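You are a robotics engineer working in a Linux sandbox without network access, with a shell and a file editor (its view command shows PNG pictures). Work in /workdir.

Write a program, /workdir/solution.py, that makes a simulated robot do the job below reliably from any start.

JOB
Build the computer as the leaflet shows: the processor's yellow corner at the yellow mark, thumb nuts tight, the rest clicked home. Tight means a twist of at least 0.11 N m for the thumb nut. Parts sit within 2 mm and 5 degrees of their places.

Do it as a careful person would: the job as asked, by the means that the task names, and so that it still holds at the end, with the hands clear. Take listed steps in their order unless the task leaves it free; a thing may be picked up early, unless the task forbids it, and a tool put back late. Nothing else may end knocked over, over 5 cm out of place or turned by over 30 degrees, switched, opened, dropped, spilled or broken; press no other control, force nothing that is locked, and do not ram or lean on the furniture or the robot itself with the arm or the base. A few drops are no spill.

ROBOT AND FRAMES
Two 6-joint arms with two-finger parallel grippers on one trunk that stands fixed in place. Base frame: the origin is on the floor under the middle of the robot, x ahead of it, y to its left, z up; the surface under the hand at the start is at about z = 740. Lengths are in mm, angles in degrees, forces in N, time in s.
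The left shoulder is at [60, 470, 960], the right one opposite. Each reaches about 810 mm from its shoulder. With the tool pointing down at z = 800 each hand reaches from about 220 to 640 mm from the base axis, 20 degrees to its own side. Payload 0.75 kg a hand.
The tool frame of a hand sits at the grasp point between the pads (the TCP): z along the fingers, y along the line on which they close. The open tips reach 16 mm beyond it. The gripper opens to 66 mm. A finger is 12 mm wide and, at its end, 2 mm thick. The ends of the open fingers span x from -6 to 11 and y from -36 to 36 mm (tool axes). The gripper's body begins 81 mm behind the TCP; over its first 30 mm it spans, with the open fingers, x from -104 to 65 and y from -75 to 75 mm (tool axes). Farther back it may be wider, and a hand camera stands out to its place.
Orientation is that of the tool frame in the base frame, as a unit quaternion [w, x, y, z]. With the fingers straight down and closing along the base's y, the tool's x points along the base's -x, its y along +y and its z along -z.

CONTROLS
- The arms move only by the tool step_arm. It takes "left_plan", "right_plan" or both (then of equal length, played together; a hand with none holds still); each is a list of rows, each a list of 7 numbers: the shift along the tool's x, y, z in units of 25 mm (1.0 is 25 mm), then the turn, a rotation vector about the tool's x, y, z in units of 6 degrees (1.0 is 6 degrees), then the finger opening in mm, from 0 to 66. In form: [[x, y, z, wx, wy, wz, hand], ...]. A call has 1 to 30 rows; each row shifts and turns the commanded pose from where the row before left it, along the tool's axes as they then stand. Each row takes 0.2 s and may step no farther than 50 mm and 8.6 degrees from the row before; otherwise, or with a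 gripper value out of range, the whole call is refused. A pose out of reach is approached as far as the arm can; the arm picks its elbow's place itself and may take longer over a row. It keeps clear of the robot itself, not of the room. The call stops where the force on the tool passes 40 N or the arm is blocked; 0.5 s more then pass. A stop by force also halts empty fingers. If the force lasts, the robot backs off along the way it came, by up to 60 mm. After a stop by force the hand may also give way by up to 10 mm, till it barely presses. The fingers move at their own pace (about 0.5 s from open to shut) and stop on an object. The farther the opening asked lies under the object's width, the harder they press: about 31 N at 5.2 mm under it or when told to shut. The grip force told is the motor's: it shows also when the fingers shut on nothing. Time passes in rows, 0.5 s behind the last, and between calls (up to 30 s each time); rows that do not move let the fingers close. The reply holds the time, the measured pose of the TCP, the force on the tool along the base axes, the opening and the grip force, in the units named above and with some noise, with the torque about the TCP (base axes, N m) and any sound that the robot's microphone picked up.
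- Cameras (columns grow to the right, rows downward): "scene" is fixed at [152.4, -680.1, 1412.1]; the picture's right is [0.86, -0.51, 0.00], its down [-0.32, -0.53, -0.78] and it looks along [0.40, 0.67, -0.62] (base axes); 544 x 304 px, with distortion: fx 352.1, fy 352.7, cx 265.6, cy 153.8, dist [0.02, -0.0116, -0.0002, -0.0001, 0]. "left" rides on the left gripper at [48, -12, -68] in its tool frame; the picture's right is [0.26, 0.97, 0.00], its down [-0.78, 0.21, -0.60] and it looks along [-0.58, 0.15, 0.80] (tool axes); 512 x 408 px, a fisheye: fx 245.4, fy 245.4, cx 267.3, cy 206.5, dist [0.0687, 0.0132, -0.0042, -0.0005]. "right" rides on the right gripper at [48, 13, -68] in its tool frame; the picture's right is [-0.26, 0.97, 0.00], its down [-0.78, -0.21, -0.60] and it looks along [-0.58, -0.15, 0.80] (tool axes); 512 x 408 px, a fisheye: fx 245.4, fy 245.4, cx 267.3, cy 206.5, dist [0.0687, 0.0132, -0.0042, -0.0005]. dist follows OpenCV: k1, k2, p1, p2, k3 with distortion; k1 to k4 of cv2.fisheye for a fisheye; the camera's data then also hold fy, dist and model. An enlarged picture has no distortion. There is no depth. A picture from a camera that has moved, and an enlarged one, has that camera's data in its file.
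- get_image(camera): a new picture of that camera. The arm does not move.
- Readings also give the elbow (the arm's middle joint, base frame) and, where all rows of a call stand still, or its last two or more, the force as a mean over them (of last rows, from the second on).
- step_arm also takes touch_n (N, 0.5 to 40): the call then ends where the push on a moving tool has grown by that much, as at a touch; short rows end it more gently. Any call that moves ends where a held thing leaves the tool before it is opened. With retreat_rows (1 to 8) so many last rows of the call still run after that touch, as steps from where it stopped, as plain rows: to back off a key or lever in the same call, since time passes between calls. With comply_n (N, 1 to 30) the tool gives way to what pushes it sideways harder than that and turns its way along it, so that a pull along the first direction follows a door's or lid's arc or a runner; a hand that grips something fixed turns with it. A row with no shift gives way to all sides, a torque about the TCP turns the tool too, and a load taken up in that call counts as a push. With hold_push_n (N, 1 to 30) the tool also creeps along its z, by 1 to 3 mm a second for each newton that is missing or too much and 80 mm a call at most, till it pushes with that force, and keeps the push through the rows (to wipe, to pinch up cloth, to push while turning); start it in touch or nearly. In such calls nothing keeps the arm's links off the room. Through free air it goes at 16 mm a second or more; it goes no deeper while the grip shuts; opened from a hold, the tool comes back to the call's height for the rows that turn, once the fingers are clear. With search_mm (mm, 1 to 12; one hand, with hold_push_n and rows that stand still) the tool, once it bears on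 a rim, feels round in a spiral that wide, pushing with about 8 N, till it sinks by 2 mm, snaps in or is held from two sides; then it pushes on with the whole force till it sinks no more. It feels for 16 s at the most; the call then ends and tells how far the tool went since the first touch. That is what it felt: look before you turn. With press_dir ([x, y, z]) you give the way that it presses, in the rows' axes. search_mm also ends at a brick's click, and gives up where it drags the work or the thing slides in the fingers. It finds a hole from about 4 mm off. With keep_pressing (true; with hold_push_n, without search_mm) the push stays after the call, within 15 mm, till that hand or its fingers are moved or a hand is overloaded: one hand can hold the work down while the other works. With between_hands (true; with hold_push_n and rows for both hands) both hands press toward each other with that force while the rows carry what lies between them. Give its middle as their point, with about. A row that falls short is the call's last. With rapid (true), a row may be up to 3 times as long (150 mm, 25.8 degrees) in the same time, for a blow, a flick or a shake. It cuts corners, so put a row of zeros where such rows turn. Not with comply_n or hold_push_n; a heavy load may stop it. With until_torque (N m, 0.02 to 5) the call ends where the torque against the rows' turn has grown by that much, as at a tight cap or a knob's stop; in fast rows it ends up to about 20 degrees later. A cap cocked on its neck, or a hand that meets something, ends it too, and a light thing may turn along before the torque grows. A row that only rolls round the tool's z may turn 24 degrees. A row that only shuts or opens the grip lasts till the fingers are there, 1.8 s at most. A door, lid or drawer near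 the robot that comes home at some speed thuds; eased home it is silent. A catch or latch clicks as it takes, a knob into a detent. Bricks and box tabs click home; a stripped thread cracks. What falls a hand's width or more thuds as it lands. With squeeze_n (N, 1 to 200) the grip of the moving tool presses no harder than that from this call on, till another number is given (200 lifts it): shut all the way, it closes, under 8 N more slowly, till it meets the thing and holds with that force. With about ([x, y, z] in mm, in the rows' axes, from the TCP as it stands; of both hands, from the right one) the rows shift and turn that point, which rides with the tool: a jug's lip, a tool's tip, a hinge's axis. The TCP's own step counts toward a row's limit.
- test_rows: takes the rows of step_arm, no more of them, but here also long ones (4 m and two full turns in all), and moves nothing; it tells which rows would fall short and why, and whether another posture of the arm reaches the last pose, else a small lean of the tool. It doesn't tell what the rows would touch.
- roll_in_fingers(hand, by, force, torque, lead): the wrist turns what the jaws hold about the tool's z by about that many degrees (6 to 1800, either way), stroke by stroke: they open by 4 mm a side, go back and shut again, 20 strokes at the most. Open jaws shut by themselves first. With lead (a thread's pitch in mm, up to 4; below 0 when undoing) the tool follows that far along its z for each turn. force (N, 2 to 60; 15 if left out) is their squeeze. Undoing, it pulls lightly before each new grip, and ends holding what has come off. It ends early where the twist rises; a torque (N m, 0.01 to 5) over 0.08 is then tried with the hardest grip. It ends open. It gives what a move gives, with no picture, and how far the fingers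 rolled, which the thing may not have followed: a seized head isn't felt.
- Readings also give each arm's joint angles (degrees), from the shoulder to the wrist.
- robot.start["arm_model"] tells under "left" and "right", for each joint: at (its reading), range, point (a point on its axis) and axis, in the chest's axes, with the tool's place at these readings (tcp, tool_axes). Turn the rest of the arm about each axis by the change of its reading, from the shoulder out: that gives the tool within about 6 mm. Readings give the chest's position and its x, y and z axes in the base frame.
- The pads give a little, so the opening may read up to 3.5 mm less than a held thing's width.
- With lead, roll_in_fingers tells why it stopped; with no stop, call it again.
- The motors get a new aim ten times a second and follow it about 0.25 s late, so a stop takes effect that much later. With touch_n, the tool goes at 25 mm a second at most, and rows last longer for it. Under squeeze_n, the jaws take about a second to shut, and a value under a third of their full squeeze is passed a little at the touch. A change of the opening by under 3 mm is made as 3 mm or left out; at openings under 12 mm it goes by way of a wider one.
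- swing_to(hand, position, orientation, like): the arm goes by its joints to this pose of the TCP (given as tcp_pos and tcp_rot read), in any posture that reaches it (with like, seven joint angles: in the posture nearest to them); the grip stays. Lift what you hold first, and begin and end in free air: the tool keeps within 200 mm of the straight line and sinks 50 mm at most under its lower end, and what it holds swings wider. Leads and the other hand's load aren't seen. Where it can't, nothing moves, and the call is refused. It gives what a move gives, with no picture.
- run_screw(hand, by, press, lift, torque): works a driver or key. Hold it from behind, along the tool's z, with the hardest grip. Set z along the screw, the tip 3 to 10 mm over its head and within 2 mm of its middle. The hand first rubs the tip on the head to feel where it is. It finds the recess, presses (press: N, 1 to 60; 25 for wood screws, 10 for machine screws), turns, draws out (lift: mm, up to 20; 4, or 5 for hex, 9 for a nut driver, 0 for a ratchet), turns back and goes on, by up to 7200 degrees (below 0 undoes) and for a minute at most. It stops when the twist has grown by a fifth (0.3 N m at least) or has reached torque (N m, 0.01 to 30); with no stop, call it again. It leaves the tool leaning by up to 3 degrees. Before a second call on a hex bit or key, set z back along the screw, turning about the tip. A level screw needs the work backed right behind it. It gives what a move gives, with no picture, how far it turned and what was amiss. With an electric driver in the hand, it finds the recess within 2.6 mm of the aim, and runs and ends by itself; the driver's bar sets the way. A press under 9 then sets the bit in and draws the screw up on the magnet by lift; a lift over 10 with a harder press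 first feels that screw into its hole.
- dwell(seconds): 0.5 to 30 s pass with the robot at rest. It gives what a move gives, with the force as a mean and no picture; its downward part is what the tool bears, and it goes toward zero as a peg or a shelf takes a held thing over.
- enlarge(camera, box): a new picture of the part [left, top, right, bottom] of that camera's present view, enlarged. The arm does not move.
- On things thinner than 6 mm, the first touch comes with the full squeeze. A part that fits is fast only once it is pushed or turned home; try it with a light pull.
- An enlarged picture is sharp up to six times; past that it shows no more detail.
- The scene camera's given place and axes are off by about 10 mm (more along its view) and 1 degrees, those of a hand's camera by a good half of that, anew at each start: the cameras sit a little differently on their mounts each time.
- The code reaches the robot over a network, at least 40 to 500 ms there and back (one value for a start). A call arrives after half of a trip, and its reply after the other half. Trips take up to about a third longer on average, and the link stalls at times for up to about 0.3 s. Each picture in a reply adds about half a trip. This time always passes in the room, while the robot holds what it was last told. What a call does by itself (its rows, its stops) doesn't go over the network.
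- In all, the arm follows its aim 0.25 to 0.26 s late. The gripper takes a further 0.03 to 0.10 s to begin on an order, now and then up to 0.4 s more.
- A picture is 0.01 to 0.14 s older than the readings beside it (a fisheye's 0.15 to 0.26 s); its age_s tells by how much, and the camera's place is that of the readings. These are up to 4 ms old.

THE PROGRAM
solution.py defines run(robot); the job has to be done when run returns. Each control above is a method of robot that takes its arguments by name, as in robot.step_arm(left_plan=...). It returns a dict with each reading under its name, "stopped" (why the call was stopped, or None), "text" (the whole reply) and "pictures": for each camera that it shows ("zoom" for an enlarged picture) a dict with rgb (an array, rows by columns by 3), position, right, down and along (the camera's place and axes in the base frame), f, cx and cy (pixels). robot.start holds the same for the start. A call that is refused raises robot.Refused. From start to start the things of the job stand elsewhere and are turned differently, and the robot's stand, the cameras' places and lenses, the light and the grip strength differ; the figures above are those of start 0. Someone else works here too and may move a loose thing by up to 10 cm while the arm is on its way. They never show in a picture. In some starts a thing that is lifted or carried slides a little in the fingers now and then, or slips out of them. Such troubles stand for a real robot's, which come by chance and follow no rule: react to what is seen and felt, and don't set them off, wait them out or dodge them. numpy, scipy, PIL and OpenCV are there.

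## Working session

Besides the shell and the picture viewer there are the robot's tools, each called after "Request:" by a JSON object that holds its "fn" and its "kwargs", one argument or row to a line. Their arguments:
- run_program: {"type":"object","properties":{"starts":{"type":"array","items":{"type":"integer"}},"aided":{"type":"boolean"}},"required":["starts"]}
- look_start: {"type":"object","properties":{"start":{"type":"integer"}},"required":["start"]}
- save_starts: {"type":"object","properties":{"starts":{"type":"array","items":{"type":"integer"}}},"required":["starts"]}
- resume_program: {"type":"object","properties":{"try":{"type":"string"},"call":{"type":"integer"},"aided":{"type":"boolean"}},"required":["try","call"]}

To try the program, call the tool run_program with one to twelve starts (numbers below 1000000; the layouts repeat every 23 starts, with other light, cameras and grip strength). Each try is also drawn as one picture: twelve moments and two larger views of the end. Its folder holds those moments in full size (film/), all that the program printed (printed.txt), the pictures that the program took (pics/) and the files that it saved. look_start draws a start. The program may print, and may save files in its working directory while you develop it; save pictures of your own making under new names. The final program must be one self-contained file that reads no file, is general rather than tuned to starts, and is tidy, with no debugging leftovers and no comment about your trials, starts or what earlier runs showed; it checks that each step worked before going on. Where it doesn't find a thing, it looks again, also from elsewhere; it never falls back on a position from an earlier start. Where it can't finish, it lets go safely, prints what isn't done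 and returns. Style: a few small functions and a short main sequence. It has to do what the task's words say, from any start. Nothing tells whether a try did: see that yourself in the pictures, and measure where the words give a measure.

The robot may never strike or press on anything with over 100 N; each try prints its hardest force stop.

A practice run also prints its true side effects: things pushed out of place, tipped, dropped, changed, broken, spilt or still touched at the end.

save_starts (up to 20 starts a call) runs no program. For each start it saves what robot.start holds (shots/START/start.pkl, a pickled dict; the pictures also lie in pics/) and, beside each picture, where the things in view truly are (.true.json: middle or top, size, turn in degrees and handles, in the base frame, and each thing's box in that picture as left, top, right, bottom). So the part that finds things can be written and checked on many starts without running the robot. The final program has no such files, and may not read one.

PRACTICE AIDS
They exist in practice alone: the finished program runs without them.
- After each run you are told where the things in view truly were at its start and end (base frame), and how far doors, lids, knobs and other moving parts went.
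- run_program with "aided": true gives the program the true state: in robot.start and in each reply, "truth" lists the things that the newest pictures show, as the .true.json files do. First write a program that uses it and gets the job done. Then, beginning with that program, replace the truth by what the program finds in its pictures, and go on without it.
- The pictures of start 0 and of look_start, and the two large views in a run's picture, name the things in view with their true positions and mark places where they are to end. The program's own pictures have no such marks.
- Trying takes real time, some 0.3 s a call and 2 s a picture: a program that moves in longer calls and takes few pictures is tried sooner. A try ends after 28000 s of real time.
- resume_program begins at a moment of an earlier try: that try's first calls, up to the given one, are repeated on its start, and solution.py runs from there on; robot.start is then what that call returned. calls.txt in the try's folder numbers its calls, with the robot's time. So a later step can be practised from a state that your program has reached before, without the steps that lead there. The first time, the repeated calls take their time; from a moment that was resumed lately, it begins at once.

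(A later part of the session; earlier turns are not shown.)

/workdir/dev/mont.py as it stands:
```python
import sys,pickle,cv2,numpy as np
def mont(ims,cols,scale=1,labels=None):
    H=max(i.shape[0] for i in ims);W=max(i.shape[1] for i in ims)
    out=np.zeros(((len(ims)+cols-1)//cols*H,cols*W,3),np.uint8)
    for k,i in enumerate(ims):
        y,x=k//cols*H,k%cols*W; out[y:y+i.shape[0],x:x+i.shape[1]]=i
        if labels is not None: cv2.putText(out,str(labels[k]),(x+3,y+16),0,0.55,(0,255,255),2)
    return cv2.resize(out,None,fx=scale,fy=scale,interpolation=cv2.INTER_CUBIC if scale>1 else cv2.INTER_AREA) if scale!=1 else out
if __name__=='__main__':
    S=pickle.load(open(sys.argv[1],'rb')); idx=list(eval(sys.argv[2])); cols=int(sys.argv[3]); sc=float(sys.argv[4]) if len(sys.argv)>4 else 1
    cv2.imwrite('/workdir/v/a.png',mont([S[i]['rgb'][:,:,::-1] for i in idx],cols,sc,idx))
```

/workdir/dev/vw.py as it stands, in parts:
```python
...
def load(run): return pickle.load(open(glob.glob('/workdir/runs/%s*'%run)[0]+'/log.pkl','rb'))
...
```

View /workdir/start0/pics/000_scene.png

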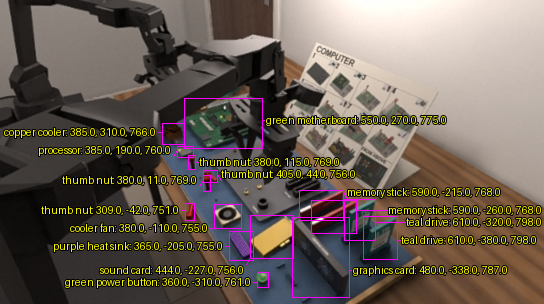

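```bash
cd /workdir/dev; cat lib.py vw.py ed.py x4.py; cat > t23.py <<'E'
from lib import *
import pickle
for s in (52,):
    rec=pickle.load(open('/workdir/runs/033_start%d/rec.pkl'%s,'rb'))
    last=None
    for side,j,k,aim,q,f,m,sl,ed in rec[:52]:
        print(side[0],j,'%-28s'%(k if isinstance(k,str) else np.round(k[:3],1)),'lead',np.round(aim-q,2),'dq',np.round(q-last,2) if last is not None else '', 'lo',np.round((sl+ed)[0,:3],2),'hi',np.round((sl+ed)[1,:3],2))
        last=q
E
python t23.py
```

```text
# loads the solution's modules for offline work
import glob,pickle,sys,time,os,json
for f in sorted(glob.glob('/workdir/dev/src/*.py')): exec(compile(open(f).read(),f,'exec'),globals())
sys.path.insert(0,'/workdir/dev')
from mont import mont
np.set_printoptions(precision=2,suppress=True,linewidth=200)
_t=open('/workdir/dev/dv.py').read(); exec(_t[_t.index('def overlay'):])
class Fake:
    def __init__(s,n): s.start=pickle.load(open(f'/workdir/shots/{n}/start.pkl','rb'))
OFF={2:(50,0),9:(50,0),19:(50,0),5:(0,-50),16:(0,-50),21:(0,-50),7:(50,-50),8:(0,50),18:(0,50),17:(0,-100),22:(0,100)}
# python vw.py run 'indices' cols [scale] [raw]   : overlays of logged looks
exec(open('/workdir/dev/lib.py').read()); exec(open('/workdir/dev/h.py').read())
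def load(run): return pickle.load(open(glob.glob('/workdir/runs/%s*'%run)[0]+'/log.pkl','rb'))
def unpack(entry):
    n,label,shots,state=entry; out=[]
    for d,j in shots:
        s=Shot.__new__(Shot); vars(s).update(d); s.slopes={}; s.rgb=cv2.imdecode(j,1); out.append(s)
    return set_state(state),out
if __name__=='__main__':
    L=load(sys.argv[1])
    if len(sys.argv)==2:
        print('; '.join('%d:#%d %s'%(i,e[0],e[1]) for i,e in enumerate(L))); sys.exit()
    ims=[];lab=[]; mode=sys.argv[5] if len(sys.argv)>5 else ''
    for i in eval(sys.argv[2]):
        sc,shots=unpack(L[i])
        for s in shots[-1:] if 'z' in mode else shots[:1] if 'w' in mode else shots:
            k=float(sys.argv[4])*512/max(s.size)
            s0=s.rgb; s.rgb=(255*(s.rgb/255.)**.75).astype(np.uint8)
            if 'r' in mode: im=cv2.resize(s.rgb[:,:,::-1],None,fx=k,fy=k,interpolation=cv2.INTER_CUBIC)
            else: im=overlay(s,[sc.bench]+[p for p in sc.parts if p.seen]+sc.hands(),[],k,7/k)
            ims.append(im); lab.append('%d #%d %s'%(i,L[i][0],L[i][1]))
    show(mont(ims,int(sys.argv[3]),1,lab))
def sub(f,a,b,n=1):
    f='/workdir/dev/'+f
    s=open(f).read(); assert a in s,(f,a); open(f,'w').write(s.replace(a,b,n))
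def cut(f,a,b,new):
    f='/workdir/dev/'+f
    s=open(f).read(); i=s.index(a); j=s.index(b,i+1) if b else len(s); open(f,'w').write(s[:i]+new+s[j:])
def experiment(scene):
    begin(scene); shots=survey(scene)
    checkpoint('surveyed')
l 0 start                        lead [ 0.12 -1.53  0.71 -0.01 -0.73  0.42] dq  lo [-0.25 -2.2  -0.25] hi [ 0.2  -0.92  0.2 ]
l 0 move                         lead [-0.31 -3.17  3.37 -0.07 -1.73  0.2 ] dq [-0.07  0.66 -5.62  0.4   4.11  0.25] lo [-0.27 -2.54  0.03] hi [ 0.2  -0.92  0.73]
l 0 move                         lead [-0.28 -1.08 -2.98 -0.    1.57 -0.3 ] dq [-0.05 -2.79 10.3  -0.41 -6.82 -0.13] lo [-0.27 -2.03 -1.03] hi [ 0.2  -0.92 -0.57]
l 0 [-1.6  0.9  1. ]             lead [ 0.26 -0.11 -4.37 -0.07  1.96  0.2 ] dq [-0.02 -0.26 -0.53  0.03  0.83 -0.01] lo [-0.27 -1.39 -1.58] hi [ 0.23 -0.63 -0.57]
l 0 [ 0.1 -0.7 11.8]             lead [ 0.3   0.96 -4.2  -0.06  1.81  0.2 ] dq [ 0.02 -0.3  -1.46 -0.01  0.67  0.04] lo [-0.27 -1.4  -1.58] hi [ 0.25 -0.08 -0.58]
l 0 [ 1.  -1.7  9.5]             lead [ 0.34 -0.58 -0.85 -0.06  0.12  0.29] dq [ 0.    0.53 -0.6   0.   -0.04  0.  ] lo [-0.27 -1.41 -1.32] hi [ 0.28 -0.26 -0.58]
l 0 [-0.4  0.1 -8.5]             lead [ 0.36 -3.09  1.08 -0.05 -0.78  0.42] dq [ 0.02  0.83  2.09 -0.01 -1.45 -0.02] lo [-0.27 -1.99 -1.32] hi [ 0.31 -1.25  0.01]
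l 0 [ 1.5 -1.2 11.6]             lead [ 0.32 -1.92  1.15 -0.04 -1.23  0.2 ] dq [ 0.05  1.64 -6.84 -0.02  4.42  0.12] lo [-0.27 -2.   -0.45] hi [ 0.31 -1.39  0.41]
l 0 [ 0.3  0.2 -7.9]             lead [ 0.31 -2.7   1.02 -0.03 -0.66  0.38] dq [ 0.   -2.54  9.06 -0.   -6.18 -0.02] lo [-0.27 -2.24 -0.46] hi [ 0.31 -1.39  0.62]
l 0 [-1.6  2.7 -6.3]             lead [ 0.28 -2.94  0.29 -0.04 -0.44  0.34] dq [ 0.02 -0.35  0.68  0.02  0.42  0.01] lo [-0.27 -2.48 -0.45] hi [ 0.31 -1.39  0.51]
l 0 [ 1.  -0.4  9.1]             lead [-0.32 -0.72 -0.95  0.    0.08 -0.4 ] dq [-0.01 -0.27 -2.12 -0.01  0.87  0.1 ] lo [-0.29 -1.87 -0.63] hi [ 0.31 -1.16  0.5 ]
l 0 [ 0.1  0.4 -8.7]             lead [ 0.01 -3.07  1.74 -0.04 -1.14  0.11] dq [-0.02  0.59  2.51  0.02 -2.2  -0.1 ] lo [-0.29 -2.29 -0.63] hi [ 0.31 -1.39  0.72]
l 0 dwell                        lead [ 0.02 -3.03  1.57 -0.05 -1.04  0.11] dq [-0.01 -0.04  0.17  0.01 -0.1  -0.  ] lo [-0.29 -2.29 -0.63] hi [ 0.31 -1.39  0.72]
l 0 move                         lead [-0.42 -3.86  3.43 -0.09 -2.17 -0.26] dq [ -0.     3.57 -13.7    0.39   9.73  -0.2 ] lo [-0.34 -2.84  0.03] hi [ 0.31 -1.39  0.73]
l 0 move                         lead [-0.44 -1.56 -1.21 -0.12  0.32  0.22] dq [-0.02 -2.79  8.1  -0.3  -5.42 -0.02] lo [-0.37 -2.39 -0.41] hi [ 0.31 -1.39  0.05]
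l 0 [ 0.3 -0.8 -0.8]             lead [-0.41 -2.03 -0.77 -0.13  0.26  0.15] dq [-0.12  0.1   0.53  0.01 -0.55  0.  ] lo [-0.38 -2.39 -0.53] hi [ 0.31 -1.39 -0.24]
l 0 [-0.2 -0.3  6.8]             lead [-0.18 -1.43 -1.06 -0.14  0.26  0.25] dq [-0.   -0.79  0.1  -0.01  0.39  0.11] lo [-0.38 -2.05 -0.72] hi [ 0.31 -1.39 -0.24]
l 0 [-0.5 -0.1 -4.2]             lead [-0.17 -1.99 -1.08 -0.13  0.34  0.28] dq [-0.01  0.23  1.64 -0.   -1.37  0.01] lo [-0.38 -2.05 -0.84] hi [ 0.31 -1.39 -0.53]
l 0 [-0.9  1.  -1.5]             lead [ 0.3  -1.4  -2.2  -0.14  0.79  0.32] dq [ 0.06 -0.4   0.56 -0.04 -0.06  0.47] lo [-0.38 -1.82 -1.32] hi [ 0.31 -1.39 -0.88]
l 0 [ 1.4 -0.4 13.1]             lead [ 0.23 -0.11 -2.22 -0.18  0.71  0.28] dq [ 0.06 -0.26 -1.99  0.04  1.06  0.01] lo [-0.38 -1.41 -1.58] hi [ 0.31 -0.94 -0.88]
l 0 [  0.2   1.  -11.2]          lead [-0.49 -1.97 -0.93 -0.03  0.13 -0.28] dq [ 0.04  0.08  4.78 -0.09 -3.73 -0.  ] lo [-0.42 -1.6  -1.58] hi [ 0.31 -0.94 -0.88]
l 0 [-1.4 -0.3  1. ]             lead [-0.36 -0.76 -2.47 -0.05  0.75 -0.32] dq [-0.21 -0.38 -1.3   0.02  1.38 -0.1 ] lo [-0.4  -1.4  -1.58] hi [ 0.31 -0.88 -0.88]
l 0 [ 0.5 -1.9  9.2]             lead [ 0.39 -0.18 -1.83 -0.08  0.41  0.46] dq [ 0.04 -0.07 -1.15 -0.03  0.37  0.  ] lo [-0.4  -1.41 -1.58] hi [ 0.34 -0.64 -0.88]
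l 0 [ 1.7  1.1 -7.4]             lead [ 0.21 -1.97 -0.57 -0.12  0.09  0.31] dq [ 0.27  0.36  2.75  0.04 -2.26  0.32] lo [-0.4  -1.6  -1.58] hi [ 0.3  -1.1  -0.77]
l 0 dwell                        lead [ 0.22 -1.94 -0.9  -0.09  0.3   0.25] dq [-0.01 -0.03  0.32 -0.03 -0.21  0.07] lo [-0.4  -1.6  -1.58] hi [ 0.3  -1.1  -0.77]
l 0 move                         lead [ 0.27 -1.37  0.68  0.11 -0.98 -0.39] dq [  0.07   2.12 -12.54   0.17   9.92  -0.44] lo [-0.4  -1.6  -0.78] hi [ 0.3  -1.1  -0.26]
l 0 move                         lead [-0.01 -1.39  0.58 -0.07 -0.69 -0.27] dq [ 0.03  0.14  4.42  0.01 -3.7  -0.14] lo [-0.4  -1.6  -0.78] hi [ 0.3  -1.1   0.03]
l 0 [-0.4  0.3 -8.3]             lead [-0.35 -2.32  0.42 -0.15 -0.43 -0.62] dq [-0.1   0.47  0.92  0.11 -0.57 -0.09] lo [-0.38 -1.85 -0.78] hi [ 0.3  -1.39  0.17]
l 0 [ 0.2 -0.7  9.6]             lead [-0.28 -2.92  3.51 -0.13 -2.14 -0.51] dq [-0.02  1.33 -6.1  -0.03  3.98 -0.11] lo [-0.38 -2.23  0.03] hi [ 0.3  -1.39  0.73]
l 0 [ -2.1   1.4 -11.8]          lead [-0.2  -3.1   1.63 -0.14 -0.82 -0.3 ] dq [-0.03 -3.18 10.42  0.02 -6.5  -0.03] lo [-0.38 -2.53  0.03] hi [ 0.3  -1.39  0.73]
l 0 [-1.1  1.5  2.5]             lead [ 0.24 -0.48 -1.51 -0.08  0.38  0.13] dq [ 0.11 -0.58 -1.32 -0.09  1.23  0.06] lo [-0.38 -1.81 -0.51] hi [ 0.28 -1.07  0.73]
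l 0 [ 1.5 -1.1  1.9]             lead [ 0.18 -1.85  1.55 -0.08 -1.14  0.02] dq [ 0.01  2.54 -4.59  0.01  1.89  0.06] lo [-0.38 -1.83  0.03] hi [ 0.28 -1.35  0.73]
l 0 [ -0.8   1.4 -14.7]          lead [-0.43 -2.85  0.7  -0.02 -0.36 -0.44] dq [ 0.01 -1.13  5.69 -0.03 -3.51 -0.07] lo [-0.4  -2.18  0.03] hi [ 0.28 -1.34  0.72]
l 0 [ 0.1 -0.6  6.4]             lead [-0.37 -1.19 -0.38 -0.09 -0.24 -0.46] dq [-0.09  1.29 -6.31  0.07  4.31 -0.13] lo [-0.4  -2.19 -0.11] hi [ 0.28 -1.29  0.72]
l 0 [-0.2 -0.5 -6.6]             lead [-0.33 -2.9   0.78 -0.06 -0.45 -0.4 ] dq [-0.01  0.71  1.38 -0.03 -1.33  0.01] lo [-0.4  -2.43 -0.11] hi [ 0.28 -1.39  0.73]
l 0 [ 0.2 -1.   2.2]             lead [-0.31 -1.6  -0.53 -0.05  0.06 -0.43] dq [ 0.01 -0.35 -0.7  -0.02  0.56  0.03] lo [-0.4  -2.14 -0.26] hi [ 0.28 -1.39  0.73]
l 0 dwell                        lead [-0.29 -1.58 -0.45 -0.04  0.01 -0.42] dq [-0.02 -0.02 -0.08 -0.01  0.05 -0.01] lo [-0.4  -2.14 -0.26] hi [ 0.28 -1.39  0.73]
l 0 move                         lead [-0.27 -2.66  1.34 -0.26 -1.07 -0.12] dq [-0.48 -0.49 -3.07  0.01  2.94 -0.42] lo [-0.36 -2.32  0.03] hi [ 0.28 -1.39  0.73]
l 0 move                         lead [ 0.38 -2.38  0.79 -0.26 -0.59  0.21] dq [ 0.02 -1.58  6.01 -0.01 -4.41  0.33] lo [-0.36 -2.34  0.02] hi [ 0.31 -1.39  0.72]
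l 0 [ 0.2  0.  -3.5]             lead [ 0.37 -2.7   0.75 -0.28 -0.6   0.2 ] dq [ 0.1   0.07  0.5   0.01 -0.18  0.1 ] lo [-0.36 -2.47  0.03] hi [ 0.33 -1.39  0.73]
l 0 [-0.9  1.5 -1.8]             lead [ 0.32 -2.11 -0.75 -0.27  0.16  0.09] dq [ 0.03 -0.92  1.48 -0.01 -0.42  0.08] lo [-0.36 -2.34 -0.25] hi [ 0.33 -1.39  0.21]
l 0 [ 0.1 -0.6  5.1]             lead [-0.32 -0.91 -0.7  -0.22 -0.18 -0.48] dq [-0.08 -0.26 -0.82  0.    0.15 -0.13] lo [-0.36 -1.84 -0.41] hi [ 0.33 -1.22  0.21]
l 0 [ 0.9 -2.2  7.4]             lead [-0.26 -1.57  1.4  -0.24 -1.13 -0.46] dq [-0.05  0.08 -0.29  0.02 -0.27  0.02] lo [-0.36 -1.85  0.02] hi [ 0.33 -1.22  0.62]
l 0 [ -1.9   1.1 -13.5]          lead [ 0.42 -2.86  0.79 -0.27 -0.7   0.21] dq [ 0.01 -0.41  5.09 -0.01 -3.2   0.1 ] lo [-0.36 -2.19  0.03] hi [ 0.36 -1.22  0.69]
l 0 [-1.2  2.4 -4.6]             lead [ 0.34 -1.34 -1.81 -0.25  0.43  0.1 ] dq [ 0.15 -0.27 -0.88 -0.03  1.1   0.11] lo [-0.36 -1.89 -0.62] hi [ 0.35 -1.22  0.69]
l 0 [ 0.7 -1.2  9.6]             lead [-0.32 -0.01 -2.35 -0.21  0.78 -0.53] dq [-0.1   0.54 -3.49 -0.    1.79 -0.19] lo [-0.36 -1.91 -1.23] hi [ 0.35 -0.8   0.68]
l 0 [ -1.5   0.3 -13.1]          lead [-0.19 -3.26  1.22 -0.23 -0.78 -0.31] dq [-0.07  0.28  4.08  0.02 -3.11 -0.03] lo [-0.36 -2.37 -1.22] hi [ 0.35 -1.39  0.73]
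l 0 [ 1.2 -2.7 13.2]             lead [ 0.44 -0.81 -1.1  -0.29  0.09  0.12] dq [ 0.    1.9  -8.5   0.01  5.61  0.02] lo [-0.36 -2.39 -1.18] hi [ 0.38 -1.19  0.72]
l 0 dwell                        lead [ 0.41 -1.06 -0.24 -0.25 -0.26  0.11] dq [ 0.03  0.25 -0.86 -0.04  0.36  0.  ] lo [-0.36 -2.39 -1.18] hi [ 0.38 -1.19  0.72]
l 1 start                        lead [ 0.13 -3.18  0.94  0.12 -0.65 -0.05] dq [ 12.37  -8.96  31.85   1.   -57.09   6.66] lo [-0.31 -2.81 -1.17] hi [ 0.26 -1.07  0.5 ]
l 1 move                         lead [-0.2  -2.67  0.26 -0.44 -0.32 -0.07] dq [-0.56 -2.24  1.54  0.75  0.93 -0.95] lo [-0.27 -2.75 -1.17] hi [ 0.26 -1.06  0.41]
l 1 move                         lead [ 0.33 -0.54 -0.49  0.12 -0.17  0.09] dq [ 0.04  0.44  1.42 -0.96 -2.08  0.45] lo [-0.27 -2.75 -1.16] hi [ 0.28 -0.88  0.1 ]
```

```bash
cd /workdir/dev; cat > t23.py <<'E'
from lib import *
import pickle
for s in (52,):
    rec=pickle.load(open('/workdir/runs/033_start%d/rec.pkl'%s,'rb'))
    last=None
    for side,j,k,aim,q,f,m,sl,ed in rec[49:98]+rec[147:]:
        if k=='start': print(q)
        print(side[0],j,'%-18s'%(k if isinstance(k,str) else np.round(k[:3],1)),'lead',np.round(aim-q,2),'dq',np.round(q-last,2) if last is not None else '', 'lo',np.round((sl+ed)[0,1:3],2),'hi',np.round((sl+ed)[1,1:3],2))
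        last=q
E
python t23.py
```

```text
[-35.7   52.66  51.51  -0.43  39.41  -2.34]
l 1 start              lead [ 0.13 -3.18  0.94  0.12 -0.65 -0.05] dq  lo [-2.81 -1.17] hi [-1.07  0.5 ]
l 1 move               lead [-0.2  -2.67  0.26 -0.44 -0.32 -0.07] dq [-0.56 -2.24  1.54  0.75  0.93 -0.95] lo [-2.75 -1.17] hi [-1.06  0.41]
l 1 move               lead [ 0.33 -0.54 -0.49  0.12 -0.17  0.09] dq [ 0.04  0.44  1.42 -0.96 -2.08  0.45] lo [-2.75 -1.16] hi [-0.88  0.1 ]
l 1 [-0.1 -0.8  0.6]   lead [ 0.38 -0.41 -1.41  0.05  0.22  0.18] dq [ 0.12  0.77 -1.64 -0.06  1.25  0.14] lo [-2.76 -1.25] hi [-0.72  0.1 ]
l 1 [ 0.1 -0.4  0.4]   lead [ 0.04 -0.65 -1.28  0.26  0.25 -0.35] dq [ 0.02  0.04 -0.08  0.11  0.12  0.02] lo [-2.76 -1.26] hi [-0.69  0.1 ]
l 1 [0.1 0.2 0.2]      lead [-0.07 -0.82 -1.18  0.24  0.14 -0.49] dq [ 0.01  0.02 -0.07  0.12  0.22 -0.01] lo [-2.75 -1.26] hi [-0.69  0.1 ]
l 1 [-0.9  1.2 -2.9]   lead [-0.31 -1.57 -0.29  0.24 -0.12 -0.57] dq [-0.02  0.05  0.78  0.24 -0.7  -0.32] lo [-2.75 -1.26] hi [-0.69 -0.04]
l 1 [ 1.  -0.3  2.2]   lead [-0.35 -0.59 -1.14  0.25  0.08 -0.55] dq [-0.02  0.16 -0.91  0.03  0.4  -0.09] lo [-2.76 -1.22] hi [-0.66 -0.04]
l 1 [-2.2  0.9 -5.1]   lead [ 0.13 -1.37 -0.79  0.18  0.07 -0.  ] dq [ 0.    0.07  1.45 -0.4  -1.07  0.2 ] lo [-2.75 -1.21] hi [-0.65 -0.3 ]
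l 1 [-1.1  0.3 -0.3]   lead [-0.15 -0.43 -1.66  0.38  0.24 -0.51] dq [-0.   -0.07 -0.44  0.07  0.27  0.06] lo [-2.75 -1.37] hi [-0.58 -0.3 ]
l 1 [ 0.5 -0.2  0.2]   lead [-0.31 -0.49 -0.9   0.34 -0.07 -0.65] dq [ 0.01  0.25 -0.13  0.19 -0.52 -0.1 ] lo [-2.76 -1.21] hi [-0.55 -0.3 ]
l 1 [-0.5  0.6 -2.4]   lead [-0.32 -1.05 -0.55  0.25 -0.02 -0.58] dq [-0.01  0.09  0.58  0.11 -0.51 -0.09] lo [-2.75 -1.21] hi [-0.54 -0.39]
l 1 dwell              lead [-0.3  -1.03 -0.67  0.23  0.07 -0.51] dq [-0.02 -0.01  0.12  0.02 -0.09 -0.08] lo [-2.75 -1.2 ] hi [-0.54 -0.39]
l 1 move               lead [ 0.22 -2.23 -1.12 -0.03 -0.39  0.02] dq [ 0.19 -1.6  -2.6  -0.13  3.81  0.39] lo [-2.58 -1.18] hi [-0.55 -0.4 ]
l 1 move               lead [-0.33 -0.44 -0.93  0.27  0.27 -0.44] dq [-0.08  1.25  1.4   0.03 -2.73 -0.19] lo [-2.58 -1.18] hi [-0.51 -0.58]
l 1 [-0.4  0.4 -2.7]   lead [-0.34 -0.55 -1.43  0.3   0.49 -0.45] dq [-0.    0.3  -0.47 -0.02  0.57 -0.01] lo [-2.58 -1.26] hi [-0.53 -0.58]
l 1 [-0.1  0.4 -0.7]   lead [-0.36 -0.57 -1.53  0.3   0.49 -0.4 ] dq [ 0.01 -0.01 -0.43  0.01  0.56 -0.07] lo [-2.58 -1.36] hi [-0.53 -0.58]
l 1 [ 0.4 -1.   1.1]   lead [ 0.12 -0.75 -0.82  0.1  -0.09  0.19] dq [-0.03  0.26 -0.88 -0.22  0.67  0.09] lo [-2.58 -1.17] hi [-0.61 -0.58]
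l 1 [ 0.9 -0.6  2.4]   lead [ 0.33 -1.17  0.14 -0.1  -0.72  0.4 ] dq [ 0.06  0.13 -0.25 -0.07  0.2   0.21] lo [-2.58 -0.71] hi [-0.8  -0.33]
l 1 [ 1.4 -0.5  2.9]   lead [ 0.29 -1.21  0.55 -0.08 -0.82  0.43] dq [ 0.04 -0.01  0.33 -0.03 -0.57 -0.02] lo [-2.58 -0.71] hi [-0.8  -0.02]
l 1 [-0.9  1.1 -3. ]   lead [ 0.33 -1.41  0.13 -0.14 -0.64  0.4 ] dq [-0.    0.05  1.2   0.01 -0.82  0.1 ] lo [-2.57 -0.71] hi [-0.8   0.04]
l 1 [ 0.4  1.1 -0.2]   lead [-0.4  -0.8  -0.59  0.04 -0.49 -0.21] dq [-0.05  0.16 -0.55  0.59  0.35 -0.61] lo [-2.58 -0.67] hi [-0.8   0.03]
l 1 [ 0.3 -1.6  1.1]   lead [ 0.34 -1.2   0.47 -0.1  -0.72  0.38] dq [-0.09  0.15 -0.1  -0.49 -0.49  0.42] lo [-2.58 -0.67] hi [-0.94  0.19]
l 1 [-1.   0.1 -1.4]   lead [ 0.38 -1.4   0.26 -0.14 -0.71  0.46] dq [ 0.07 -0.    0.63 -0.08 -0.23  0.1 ] lo [-2.57 -0.66] hi [-0.94  0.21]
l 1 dwell              lead [ 0.36 -1.42  0.23 -0.14 -0.72  0.46] dq [0.03 0.02 0.04 0.01 0.01 0.01] lo [-2.57 -0.66] hi [-0.94  0.21]
l 1 move               lead [ 0.4  -2.79 -0.15 -0.1  -0.51  0.2 ] dq [ 0.21 -1.56 -1.34  0.    2.14  0.48] lo [-2.65 -0.49] hi [-0.94  0.21]
l 1 move               lead [ 0.11 -0.61 -0.33  0.53 -0.19 -0.45] dq [ 0.31  0.29  1.83 -0.33 -2.29 -0.  ] lo [-2.65 -0.49] hi [-0.83  0.02]
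l 1 [ 0.1  1.7 -1.8]   lead [-0.45 -0.57 -0.88  0.4   0.02 -0.72] dq [-0.24  0.24 -0.03  0.91  0.09 -0.97] lo [-2.65 -0.62] hi [-0.74  0.02]
l 1 [-1.3  0.1 -2.8]   lead [-0.28 -0.66 -1.15 -0.17  0.09 -0.25] dq [-0.32  0.22 -0.32  0.71  0.4  -0.69] lo [-2.65 -0.81] hi [-0.71  0.02]
l 1 [-0.9  0.5 -0.6]   lead [ 0.42 -0.52 -1.47 -0.37  0.1   0.49] dq [ 0.16 -0.03 -0.44 -0.63  0.65  0.57] lo [-2.65 -1.04] hi [-0.64  0.02]
l 1 [-0.   0.9 -2.7]   lead [-0.05 -0.82 -0.63 -0.02 -0.55 -0.15] dq [ 0.07  0.46 -0.22  0.03 -0.12  0.02] lo [-2.65 -0.9 ] hi [-0.71  0.02]
l 1 [1.7 0.9 1. ]      lead [ 0.26 -0.83 -0.62 -0.22 -0.3   0.27] dq [ 0.13  0.06 -0.47 -0.22  0.14  0.25] lo [-2.65 -0.8 ] hi [-0.71  0.02]
l 1 [ 1.6  2.2 -0.5]   lead [-0.58 -1.48  0.09  0.08 -0.52 -0.59] dq [-0.02  0.11  0.33  0.53 -0.27 -0.45] lo [-2.65 -0.8 ] hi [-0.98  0.05]
l 1 [-1.9 -2.4 -0.4]   lead [-0.28 -1.42  0.04 -0.1  -0.48 -0.37] dq [-0.57  0.02  0.26  0.45 -0.34 -0.64] lo [-2.65 -0.8 ] hi [-0.98  0.05]
l 1 [-0.   0.4 -0.9]   lead [ 0.33 -1.22 -0.18 -0.34 -0.28  0.45] dq [ 0.44  0.    0.47 -0.78 -0.65  0.8 ] lo [-2.65 -0.8 ] hi [-0.98 -0.03]
l 1 [ 0.1  0.6 -0.6]   lead [ 0.31 -1.02 -0.14 -0.29 -0.4   0.33] dq [ 0.03  0.    0.27 -0.06 -0.4   0.14] lo [-2.65 -0.8 ] hi [-0.98 -0.07]
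l 1 dwell              lead [ 0.3  -1.02 -0.21 -0.29 -0.36  0.32] dq [ 0.01  0.    0.07  0.   -0.03  0.  ] lo [-2.65 -0.8 ] hi [-0.98 -0.07]
l 1 move               lead [-0.37 -2.55 -0.75 -0.05 -0.15  0.2 ] dq [-0.09 -0.92 -2.74 -0.72  3.34  0.76] lo [-2.62 -0.79] hi [-0.98 -0.08]
l 1 move               lead [-0.19 -0.96  0.38  0.03 -0.68 -0.37] dq [-0.03  0.89  0.4   0.29 -1.42 -0.08] lo [-2.62 -0.78] hi [-0.98  0.08]
l 1 [-0.5 -0.4 -0. ]   lead [ 0.33 -0.95 -0.48  0.06 -0.4   0.07] dq [ 0.1   0.2  -0.02 -0.63  0.39  0.5 ] lo [-2.62 -0.78] hi [-0.97  0.09]
l 1 [0.2 0.2 0.4]      lead [-0.04 -1.15  0.03  0.18 -0.73 -0.43] dq [ 0.03  0.04 -0.16  0.21  0.14 -0.02] lo [-2.62 -0.5 ] hi [-0.97  0.09]
l 1 [0.3 0.3 0.3]      lead [-0.43 -0.95 -0.42  0.28 -0.49 -0.63] dq [-0.05  0.01 -0.01  0.32  0.   -0.46] lo [-2.62 -0.5 ] hi [-0.96  0.09]
l 1 [-0.5 -0.6 -1.2]   lead [ 0.13 -1.16 -0.11  0.   -0.39  0.16] dq [-0.06  0.05  0.57 -0.21 -0.82 -0.02] lo [-2.62 -0.5 ] hi [-0.96  0.02]
l 1 [-0.4 -0.3  0.1]   lead [-0.38 -0.87 -0.67  0.28 -0.15 -0.66] dq [-0.02  0.01  0.02  0.22 -0.    0.01] lo [-2.62 -0.56] hi [-0.93  0.02]
l 1 [-0.4 -0.2 -1.4]   lead [-0.31 -0.92 -0.27  0.21 -0.28 -0.53] dq [ 0.01  0.06  0.56 -0.01 -0.83  0.  ] lo [-2.62 -0.56] hi [-0.92 -0.08]
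l 1 [-1.4  0.4 -0.5]   lead [-0.39 -0.69 -1.    0.32 -0.18 -0.66] dq [-0.   -0.02  0.   -0.02  0.43 -0.01] lo [-2.62 -0.71] hi [-0.84 -0.08]
l 1 [-0.7 -0.2  0.6]   lead [-0.37 -0.56 -1.13  0.23 -0.24 -0.57] dq [-0.02  0.32 -0.58  0.09  0.3  -0.1 ] lo [-2.62 -0.86] hi [-0.74 -0.08]
l 1 [ 0.3 -1.6  1.3]   lead [ 0.41 -0.67 -0.07 -0.   -0.54  0.2 ] dq [ 0.07  0.1   0.23 -0.62 -0.97  0.57] lo [-2.62 -0.86] hi [-0.72 -0.08]
l 1 dwell              lead [ 0.33 -0.72 -0.15 -0.02 -0.41  0.19] dq [ 0.08  0.05  0.07  0.02 -0.14  0.02] lo [-2.62 -0.86] hi [-0.72 -0.08]
[31.03 46.41 62.68  6.43 35.55 -4.78]
r 1 start              lead [-0.14 -2.11 -0.15  0.31 -0.49 -0.55] dq [66.8  -7.09 11.46  7.45 -3.17 -2.77] lo [-2.39 -0.85] hi [-0.97 -0.03]
r 1 move               lead [ 0.23 -2.21 -0.97  0.34 -0.3  -0.36] dq [ 0.27 -0.88 -0.32 -0.11  1.58 -0.08] lo [-2.32 -0.89] hi [-0.97 -0.03]
r 1 move               lead [-0.2  -0.66 -0.3  -0.42 -0.24  0.57] dq [-0.13  0.79  0.81  0.88 -1.96 -1.03] lo [-2.33 -0.89] hi [-0.86 -0.12]
r 1 [0.3 0.5 0.7]      lead [ 0.24 -0.64 -0.61 -0.59 -0.14  1.04] dq [ 0.    0.19 -0.03 -0.3  -0.02  0.27] lo [-2.33 -0.89] hi [-0.79 -0.12]
r 1 [ 0.2 -0.  -1.1]   lead [ 0.3  -0.73 -0.91 -0.49 -0.    0.9 ] dq [-0.    0.18 -0.1  -0.2   0.18  0.3 ] lo [-2.32 -0.9 ] hi [-0.77 -0.12]
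r 1 [-0.6 -0.2 -0.9]   lead [ 0.28 -0.91 -1.14 -0.49  0.09  0.9 ] dq [ 0.04 -0.05 -0.08 -0.1   0.42  0.11] lo [-2.32 -0.98] hi [-0.77 -0.12]
r 1 [0.2 0.2 1. ]      lead [ 0.31 -0.71 -0.68 -0.45 -0.3   0.91] dq [-0.01  0.05 -0.08  0.03 -0.24 -0.08] lo [-2.33 -0.98] hi [-0.75 -0.12]
r 1 [ 0.   0.3 -0.9]   lead [ 0.19 -0.81 -0.69 -0.29 -0.35  0.69] dq [ 0.02  0.33 -0.01 -0.01 -0.15  0.  ] lo [-2.32 -0.98] hi [-0.77 -0.12]
r 1 [1.  0.6 1.2]      lead [ 0.31 -1.23  0.11 -0.37 -0.42  0.78] dq [-0.02  0.02 -0.03  0.02 -0.31  0.02] lo [-2.33 -0.98] hi [-0.77 -0.04]
r 1 [-1.1  0.1 -1.6]   lead [ 0.05 -1.3  -0.1  -0.21 -0.36  0.33] dq [ 0.03  0.03  0.72  0.17 -0.49 -0.04] lo [-2.32 -0.98] hi [-0.77 -0.06]
r 1 [-1.1  0.9  0.3]   lead [-0.32 -0.69 -0.33 -0.15 -0.51  0.03] dq [-0.01 -0.02  0.05  0.4  -0.22 -0.41] lo [-2.32 -0.98] hi [-0.74 -0.06]
r 1 [-0.4  1.   1.1]   lead [-0.39 -0.62 -0.19 -0.17 -0.58  0.12] dq [-0.06  0.13 -0.06  0.22 -0.18 -0.38] lo [-2.32 -0.98] hi [-0.7  -0.06]
r 1 dwell              lead [-0.26 -0.63 -0.24 -0.26 -0.57  0.21] dq [-0.13  0.01  0.05  0.09 -0.01 -0.09] lo [-2.32 -0.98] hi [-0.7  -0.06]
r 1 move               lead [-0.36 -2.21 -1.27 -0.23  0.11  0.22] dq [-0.11 -1.19 -1.88 -0.91  3.24  1.3 ] lo [-2.29 -1.09] hi [-0.7  -0.07]
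r 1 move               lead [-0.23 -0.64  0.1   0.08 -0.73 -0.09] dq [-0.15  0.98  0.21  0.12 -1.03 -0.49] lo [-2.29 -1.08] hi [-0.68 -0.01]
r 1 [ 1.1 -1.4 -0.7]   lead [ 0.46 -0.7   0.06 -0.22 -0.59  0.6 ] dq [ 0.05  0.14  0.15 -0.42 -0.4   0.48] lo [-2.29 -1.08] hi [-0.69  0.02]
r 1 [-0.8  0.8 -1.2]   lead [ 0.34 -0.7  -0.41 -0.23 -0.23  0.54] dq [ 0.29  0.    0.07 -0.21  0.02  0.4 ] lo [-2.29 -1.08] hi [-0.69  0.02]
r 1 [-0.6 -0.2 -2.4]   lead [-0.36 -0.71 -0.18  0.1  -0.41 -0.11] dq [-0.2   0.04  0.15  0.63 -0.13 -0.88] lo [-2.28 -1.08] hi [-0.69 -0.05]
r 1 [ 1.  -0.9  1.3]   lead [ 0.03 -0.59 -1.04 -0.15 -0.18  0.29] dq [-0.08  0.28 -1.17 -0.31  1.35  0.4 ] lo [-2.29 -1.07] hi [-0.65 -0.05]
r 1 [-0.   1.7  0.7]   lead [ 0.19 -1.21  0.36  0.01 -0.74  0.18] dq [ 0.33  0.17  0.2  -0.48 -0.62  0.7 ] lo [-2.29 -1.07] hi [-0.85  0.09]
r 1 [-0.9  1.5 -0.3]   lead [-0.52 -1.24  0.38  0.31 -0.75 -0.46] dq [-0.08  0.04  0.39  0.56 -0.32 -0.71] lo [-2.29 -1.06] hi [-0.85  0.19]
r 1 [-0.3 -1.6 -2.6]   lead [-0.39 -1.   -0.01  0.21 -0.54 -0.29] dq [-0.32  0.02  0.75  0.39 -0.82 -0.61] lo [-2.28 -1.06] hi [-0.85  0.12]
r 1 [-0.2 -0.8 -0.7]   lead [ 0.37 -0.8   0.03 -0.17 -0.64  0.46] dq [ 0.14 -0.02  0.06 -0.51 -0.28  0.69] lo [-2.28 -1.06] hi [-0.83  0.12]
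r 1 [-1.1  1.   0.4]   lead [ 0.24 -0.71  0.06 -0.04 -0.64  0.3 ] dq [ 0.2   0.03  0.06 -0.17 -0.21  0.23] lo [-2.29 -1.06] hi [-0.79  0.12]
r 1 dwell              lead [ 0.2  -0.72  0.01 -0.04 -0.65  0.29] dq [0.04 0.   0.05 0.01 0.02 0.01] lo [-2.28 -1.06] hi [-0.79  0.12]
r 1 move               lead [ 0.19 -2.24 -1.    0.28  0.01 -0.38] dq [-0.01 -1.27 -1.93  0.18  2.71 -0.04] lo [-2.28 -1.05] hi [-0.79  0.11]
r 1 move               lead [ 0.15 -0.43 -0.66  0.28  0.23 -0.12] dq [ 0.11  0.61  1.52  0.1  -2.09 -0.39] lo [-2.27 -1.04] hi [-0.67 -0.16]
r 1 [-1.3 -0.3 -1.7]   lead [-0.44 -0.41 -1.3   0.24  0.17 -0.38] dq [-0.16  0.4  -0.67  0.63  1.01 -0.76] lo [-2.27 -1.13] hi [-0.58 -0.15]
r 1 [ 0.8 -0.6 -1.2]   lead [ 0.16 -0.57 -1.22 -0.12  0.27  0.22] dq [-0.09  0.29 -0.65 -0.21  0.28  0.3 ] lo [-2.27 -1.16] hi [-0.58 -0.15]
r 1 [-0.   1.1  0.5]   lead [ 0.17 -0.91 -1.15  0.03  0.34 -0.02] dq [ 0.25  0.01 -0.42 -0.51  0.57  0.78] lo [-2.27 -1.16] hi [-0.58 -0.15]
r 1 [-1.2 -0.4 -2.2]   lead [-0.44 -1.47 -0.38  0.25 -0.05 -0.46] dq [-0.17  0.06  0.63  0.68 -0.4  -0.97] lo [-2.27 -1.16] hi [-0.57 -0.23]
r 1 [-0.2 -0.6 -0.7]   lead [ 0.07 -1.08 -0.4  -0.06 -0.12  0.11] dq [-0.04 -0.02  0.18 -0.06 -0.51  0.07] lo [-2.27 -1.16] hi [-0.57 -0.29]
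r 1 [-0.8 -0.1 -1.5]   lead [-0.37 -0.71 -0.65  0.14  0.13 -0.43] dq [ 0.01 -0.02  0.64  0.36 -0.95 -0.32] lo [-2.27 -1.16] hi [-0.57 -0.42]
r 1 [-0.8 -0.6 -0.8]   lead [-0.01 -0.44 -1.55 -0.17  0.41  0.28] dq [-0.01  0.16 -0.27 -0.17  0.42  0.02] lo [-2.27 -1.29] hi [-0.53 -0.41]
r 1 [ 0.  -0.1  0. ]   lead [-0.09 -0.44 -1.54 -0.1   0.38  0.16] dq [-0.    0.28 -0.41 -0.    0.16  0.  ] lo [-2.27 -1.38] hi [-0.5  -0.41]
r 1 [ 0.2 -0.4 -0.9]   lead [ 0.31 -0.89 -0.66 -0.14  0.19  0.23] dq [ 0.02  0.07  0.46 -0.21 -0.81  0.4 ] lo [-2.27 -1.38] hi [-0.5 -0.5]
r 1 dwell              lead [ 0.25 -0.89 -0.76 -0.14  0.29  0.22] dq [ 0.06 -0.    0.11 -0.   -0.1   0.01] lo [-2.27 -1.38] hi [-0.5 -0.5]
r 1 move               lead [ 0.32 -2.64 -0.41 -0.11 -0.76  0.1 ] dq [ 0.22 -1.78 -1.32 -0.7   3.41  1.18] lo [-2.4  -1.04] hi [-0.5  -0.47]
r 1 move               lead [ 0.11 -0.51 -0.14  0.36 -0.38 -0.35] dq [ 0.22  0.57  1.3  -0.09 -2.61 -0.28] lo [-2.4  -1.04] hi [-0.5  -0.36]
r 1 [0.1 0.3 0.4]      lead [-0.47 -1.1   0.12  0.55 -0.36 -0.5 ] dq [-0.24  0.08  0.02  0.59  0.3  -1.13] lo [-2.4  -1.04] hi [-0.5  -0.19]
r 1 [-0.  -0.7 -0.1]   lead [-0.03 -1.17  0.03  0.27 -0.37  0.15] dq [-0.04 -0.05  0.14 -0.13  0.03  0.01] lo [-2.39 -1.04] hi [-0.5  -0.11]
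r 1 [-0.2 -0.7 -0.6]   lead [-0.33 -0.95 -0.    0.5  -0.54 -0.42] dq [-0.01  0.01  0.08  0.12 -0.08  0.01] lo [-2.39 -1.04] hi [-0.5  -0.07]
r 1 [-0.4  1.1  0.9]   lead [ 0.18 -0.4  -0.47  0.28 -0.36  0.03] dq [ 0.23  0.02  0.08 -0.48 -0.44  0.7 ] lo [-2.4  -1.04] hi [-0.47 -0.07]
r 1 [-0.4 -0.3 -1.6]   lead [-0.42 -0.49 -0.92  0.3  -0.14 -0.48] dq [-0.24  0.34  0.01  0.78  0.08 -0.81] lo [-2.39 -1.04] hi [-0.48 -0.07]
r 1 [-0.3 -0.6 -1.4]   lead [-0.26 -0.58 -1.01  0.06 -0.25 -0.16] dq [-0.05  0.23 -0.29  0.09  0.33 -0.09] lo [-2.39 -1.03] hi [-0.51 -0.07]
r 1 [ 0.3 -1.1 -1.5]   lead [ 0.39 -0.69 -0.63 -0.13 -0.66  0.35] dq [ 0.01  0.23 -0.14 -0.4  -0.02  0.48] lo [-2.4  -0.89] hi [-0.58 -0.07]
r 1 [ 0.6 -0.4  0.2]   lead [ 0.45 -1.17  0.07 -0.15 -0.76  0.36] dq [ 0.05  0.05 -0.09 -0.08 -0.08  0.14] lo [-2.4  -0.89] hi [-0.58 -0.02]
r 1 [0.8 0.3 2.2]      lead [-0.16 -0.94  0.39  0.31 -0.99 -0.42] dq [ 0.01 -0.03  0.06  0.26 -0.28 -0.33] lo [-2.4  -0.89] hi [-0.58  0.12]
r 1 dwell              lead [-0.15 -0.97  0.32  0.21 -0.87 -0.32] dq [-0.01  0.03  0.06  0.09 -0.12 -0.1 ] lo [-2.4  -0.89] hi [-0.58  0.12]
```

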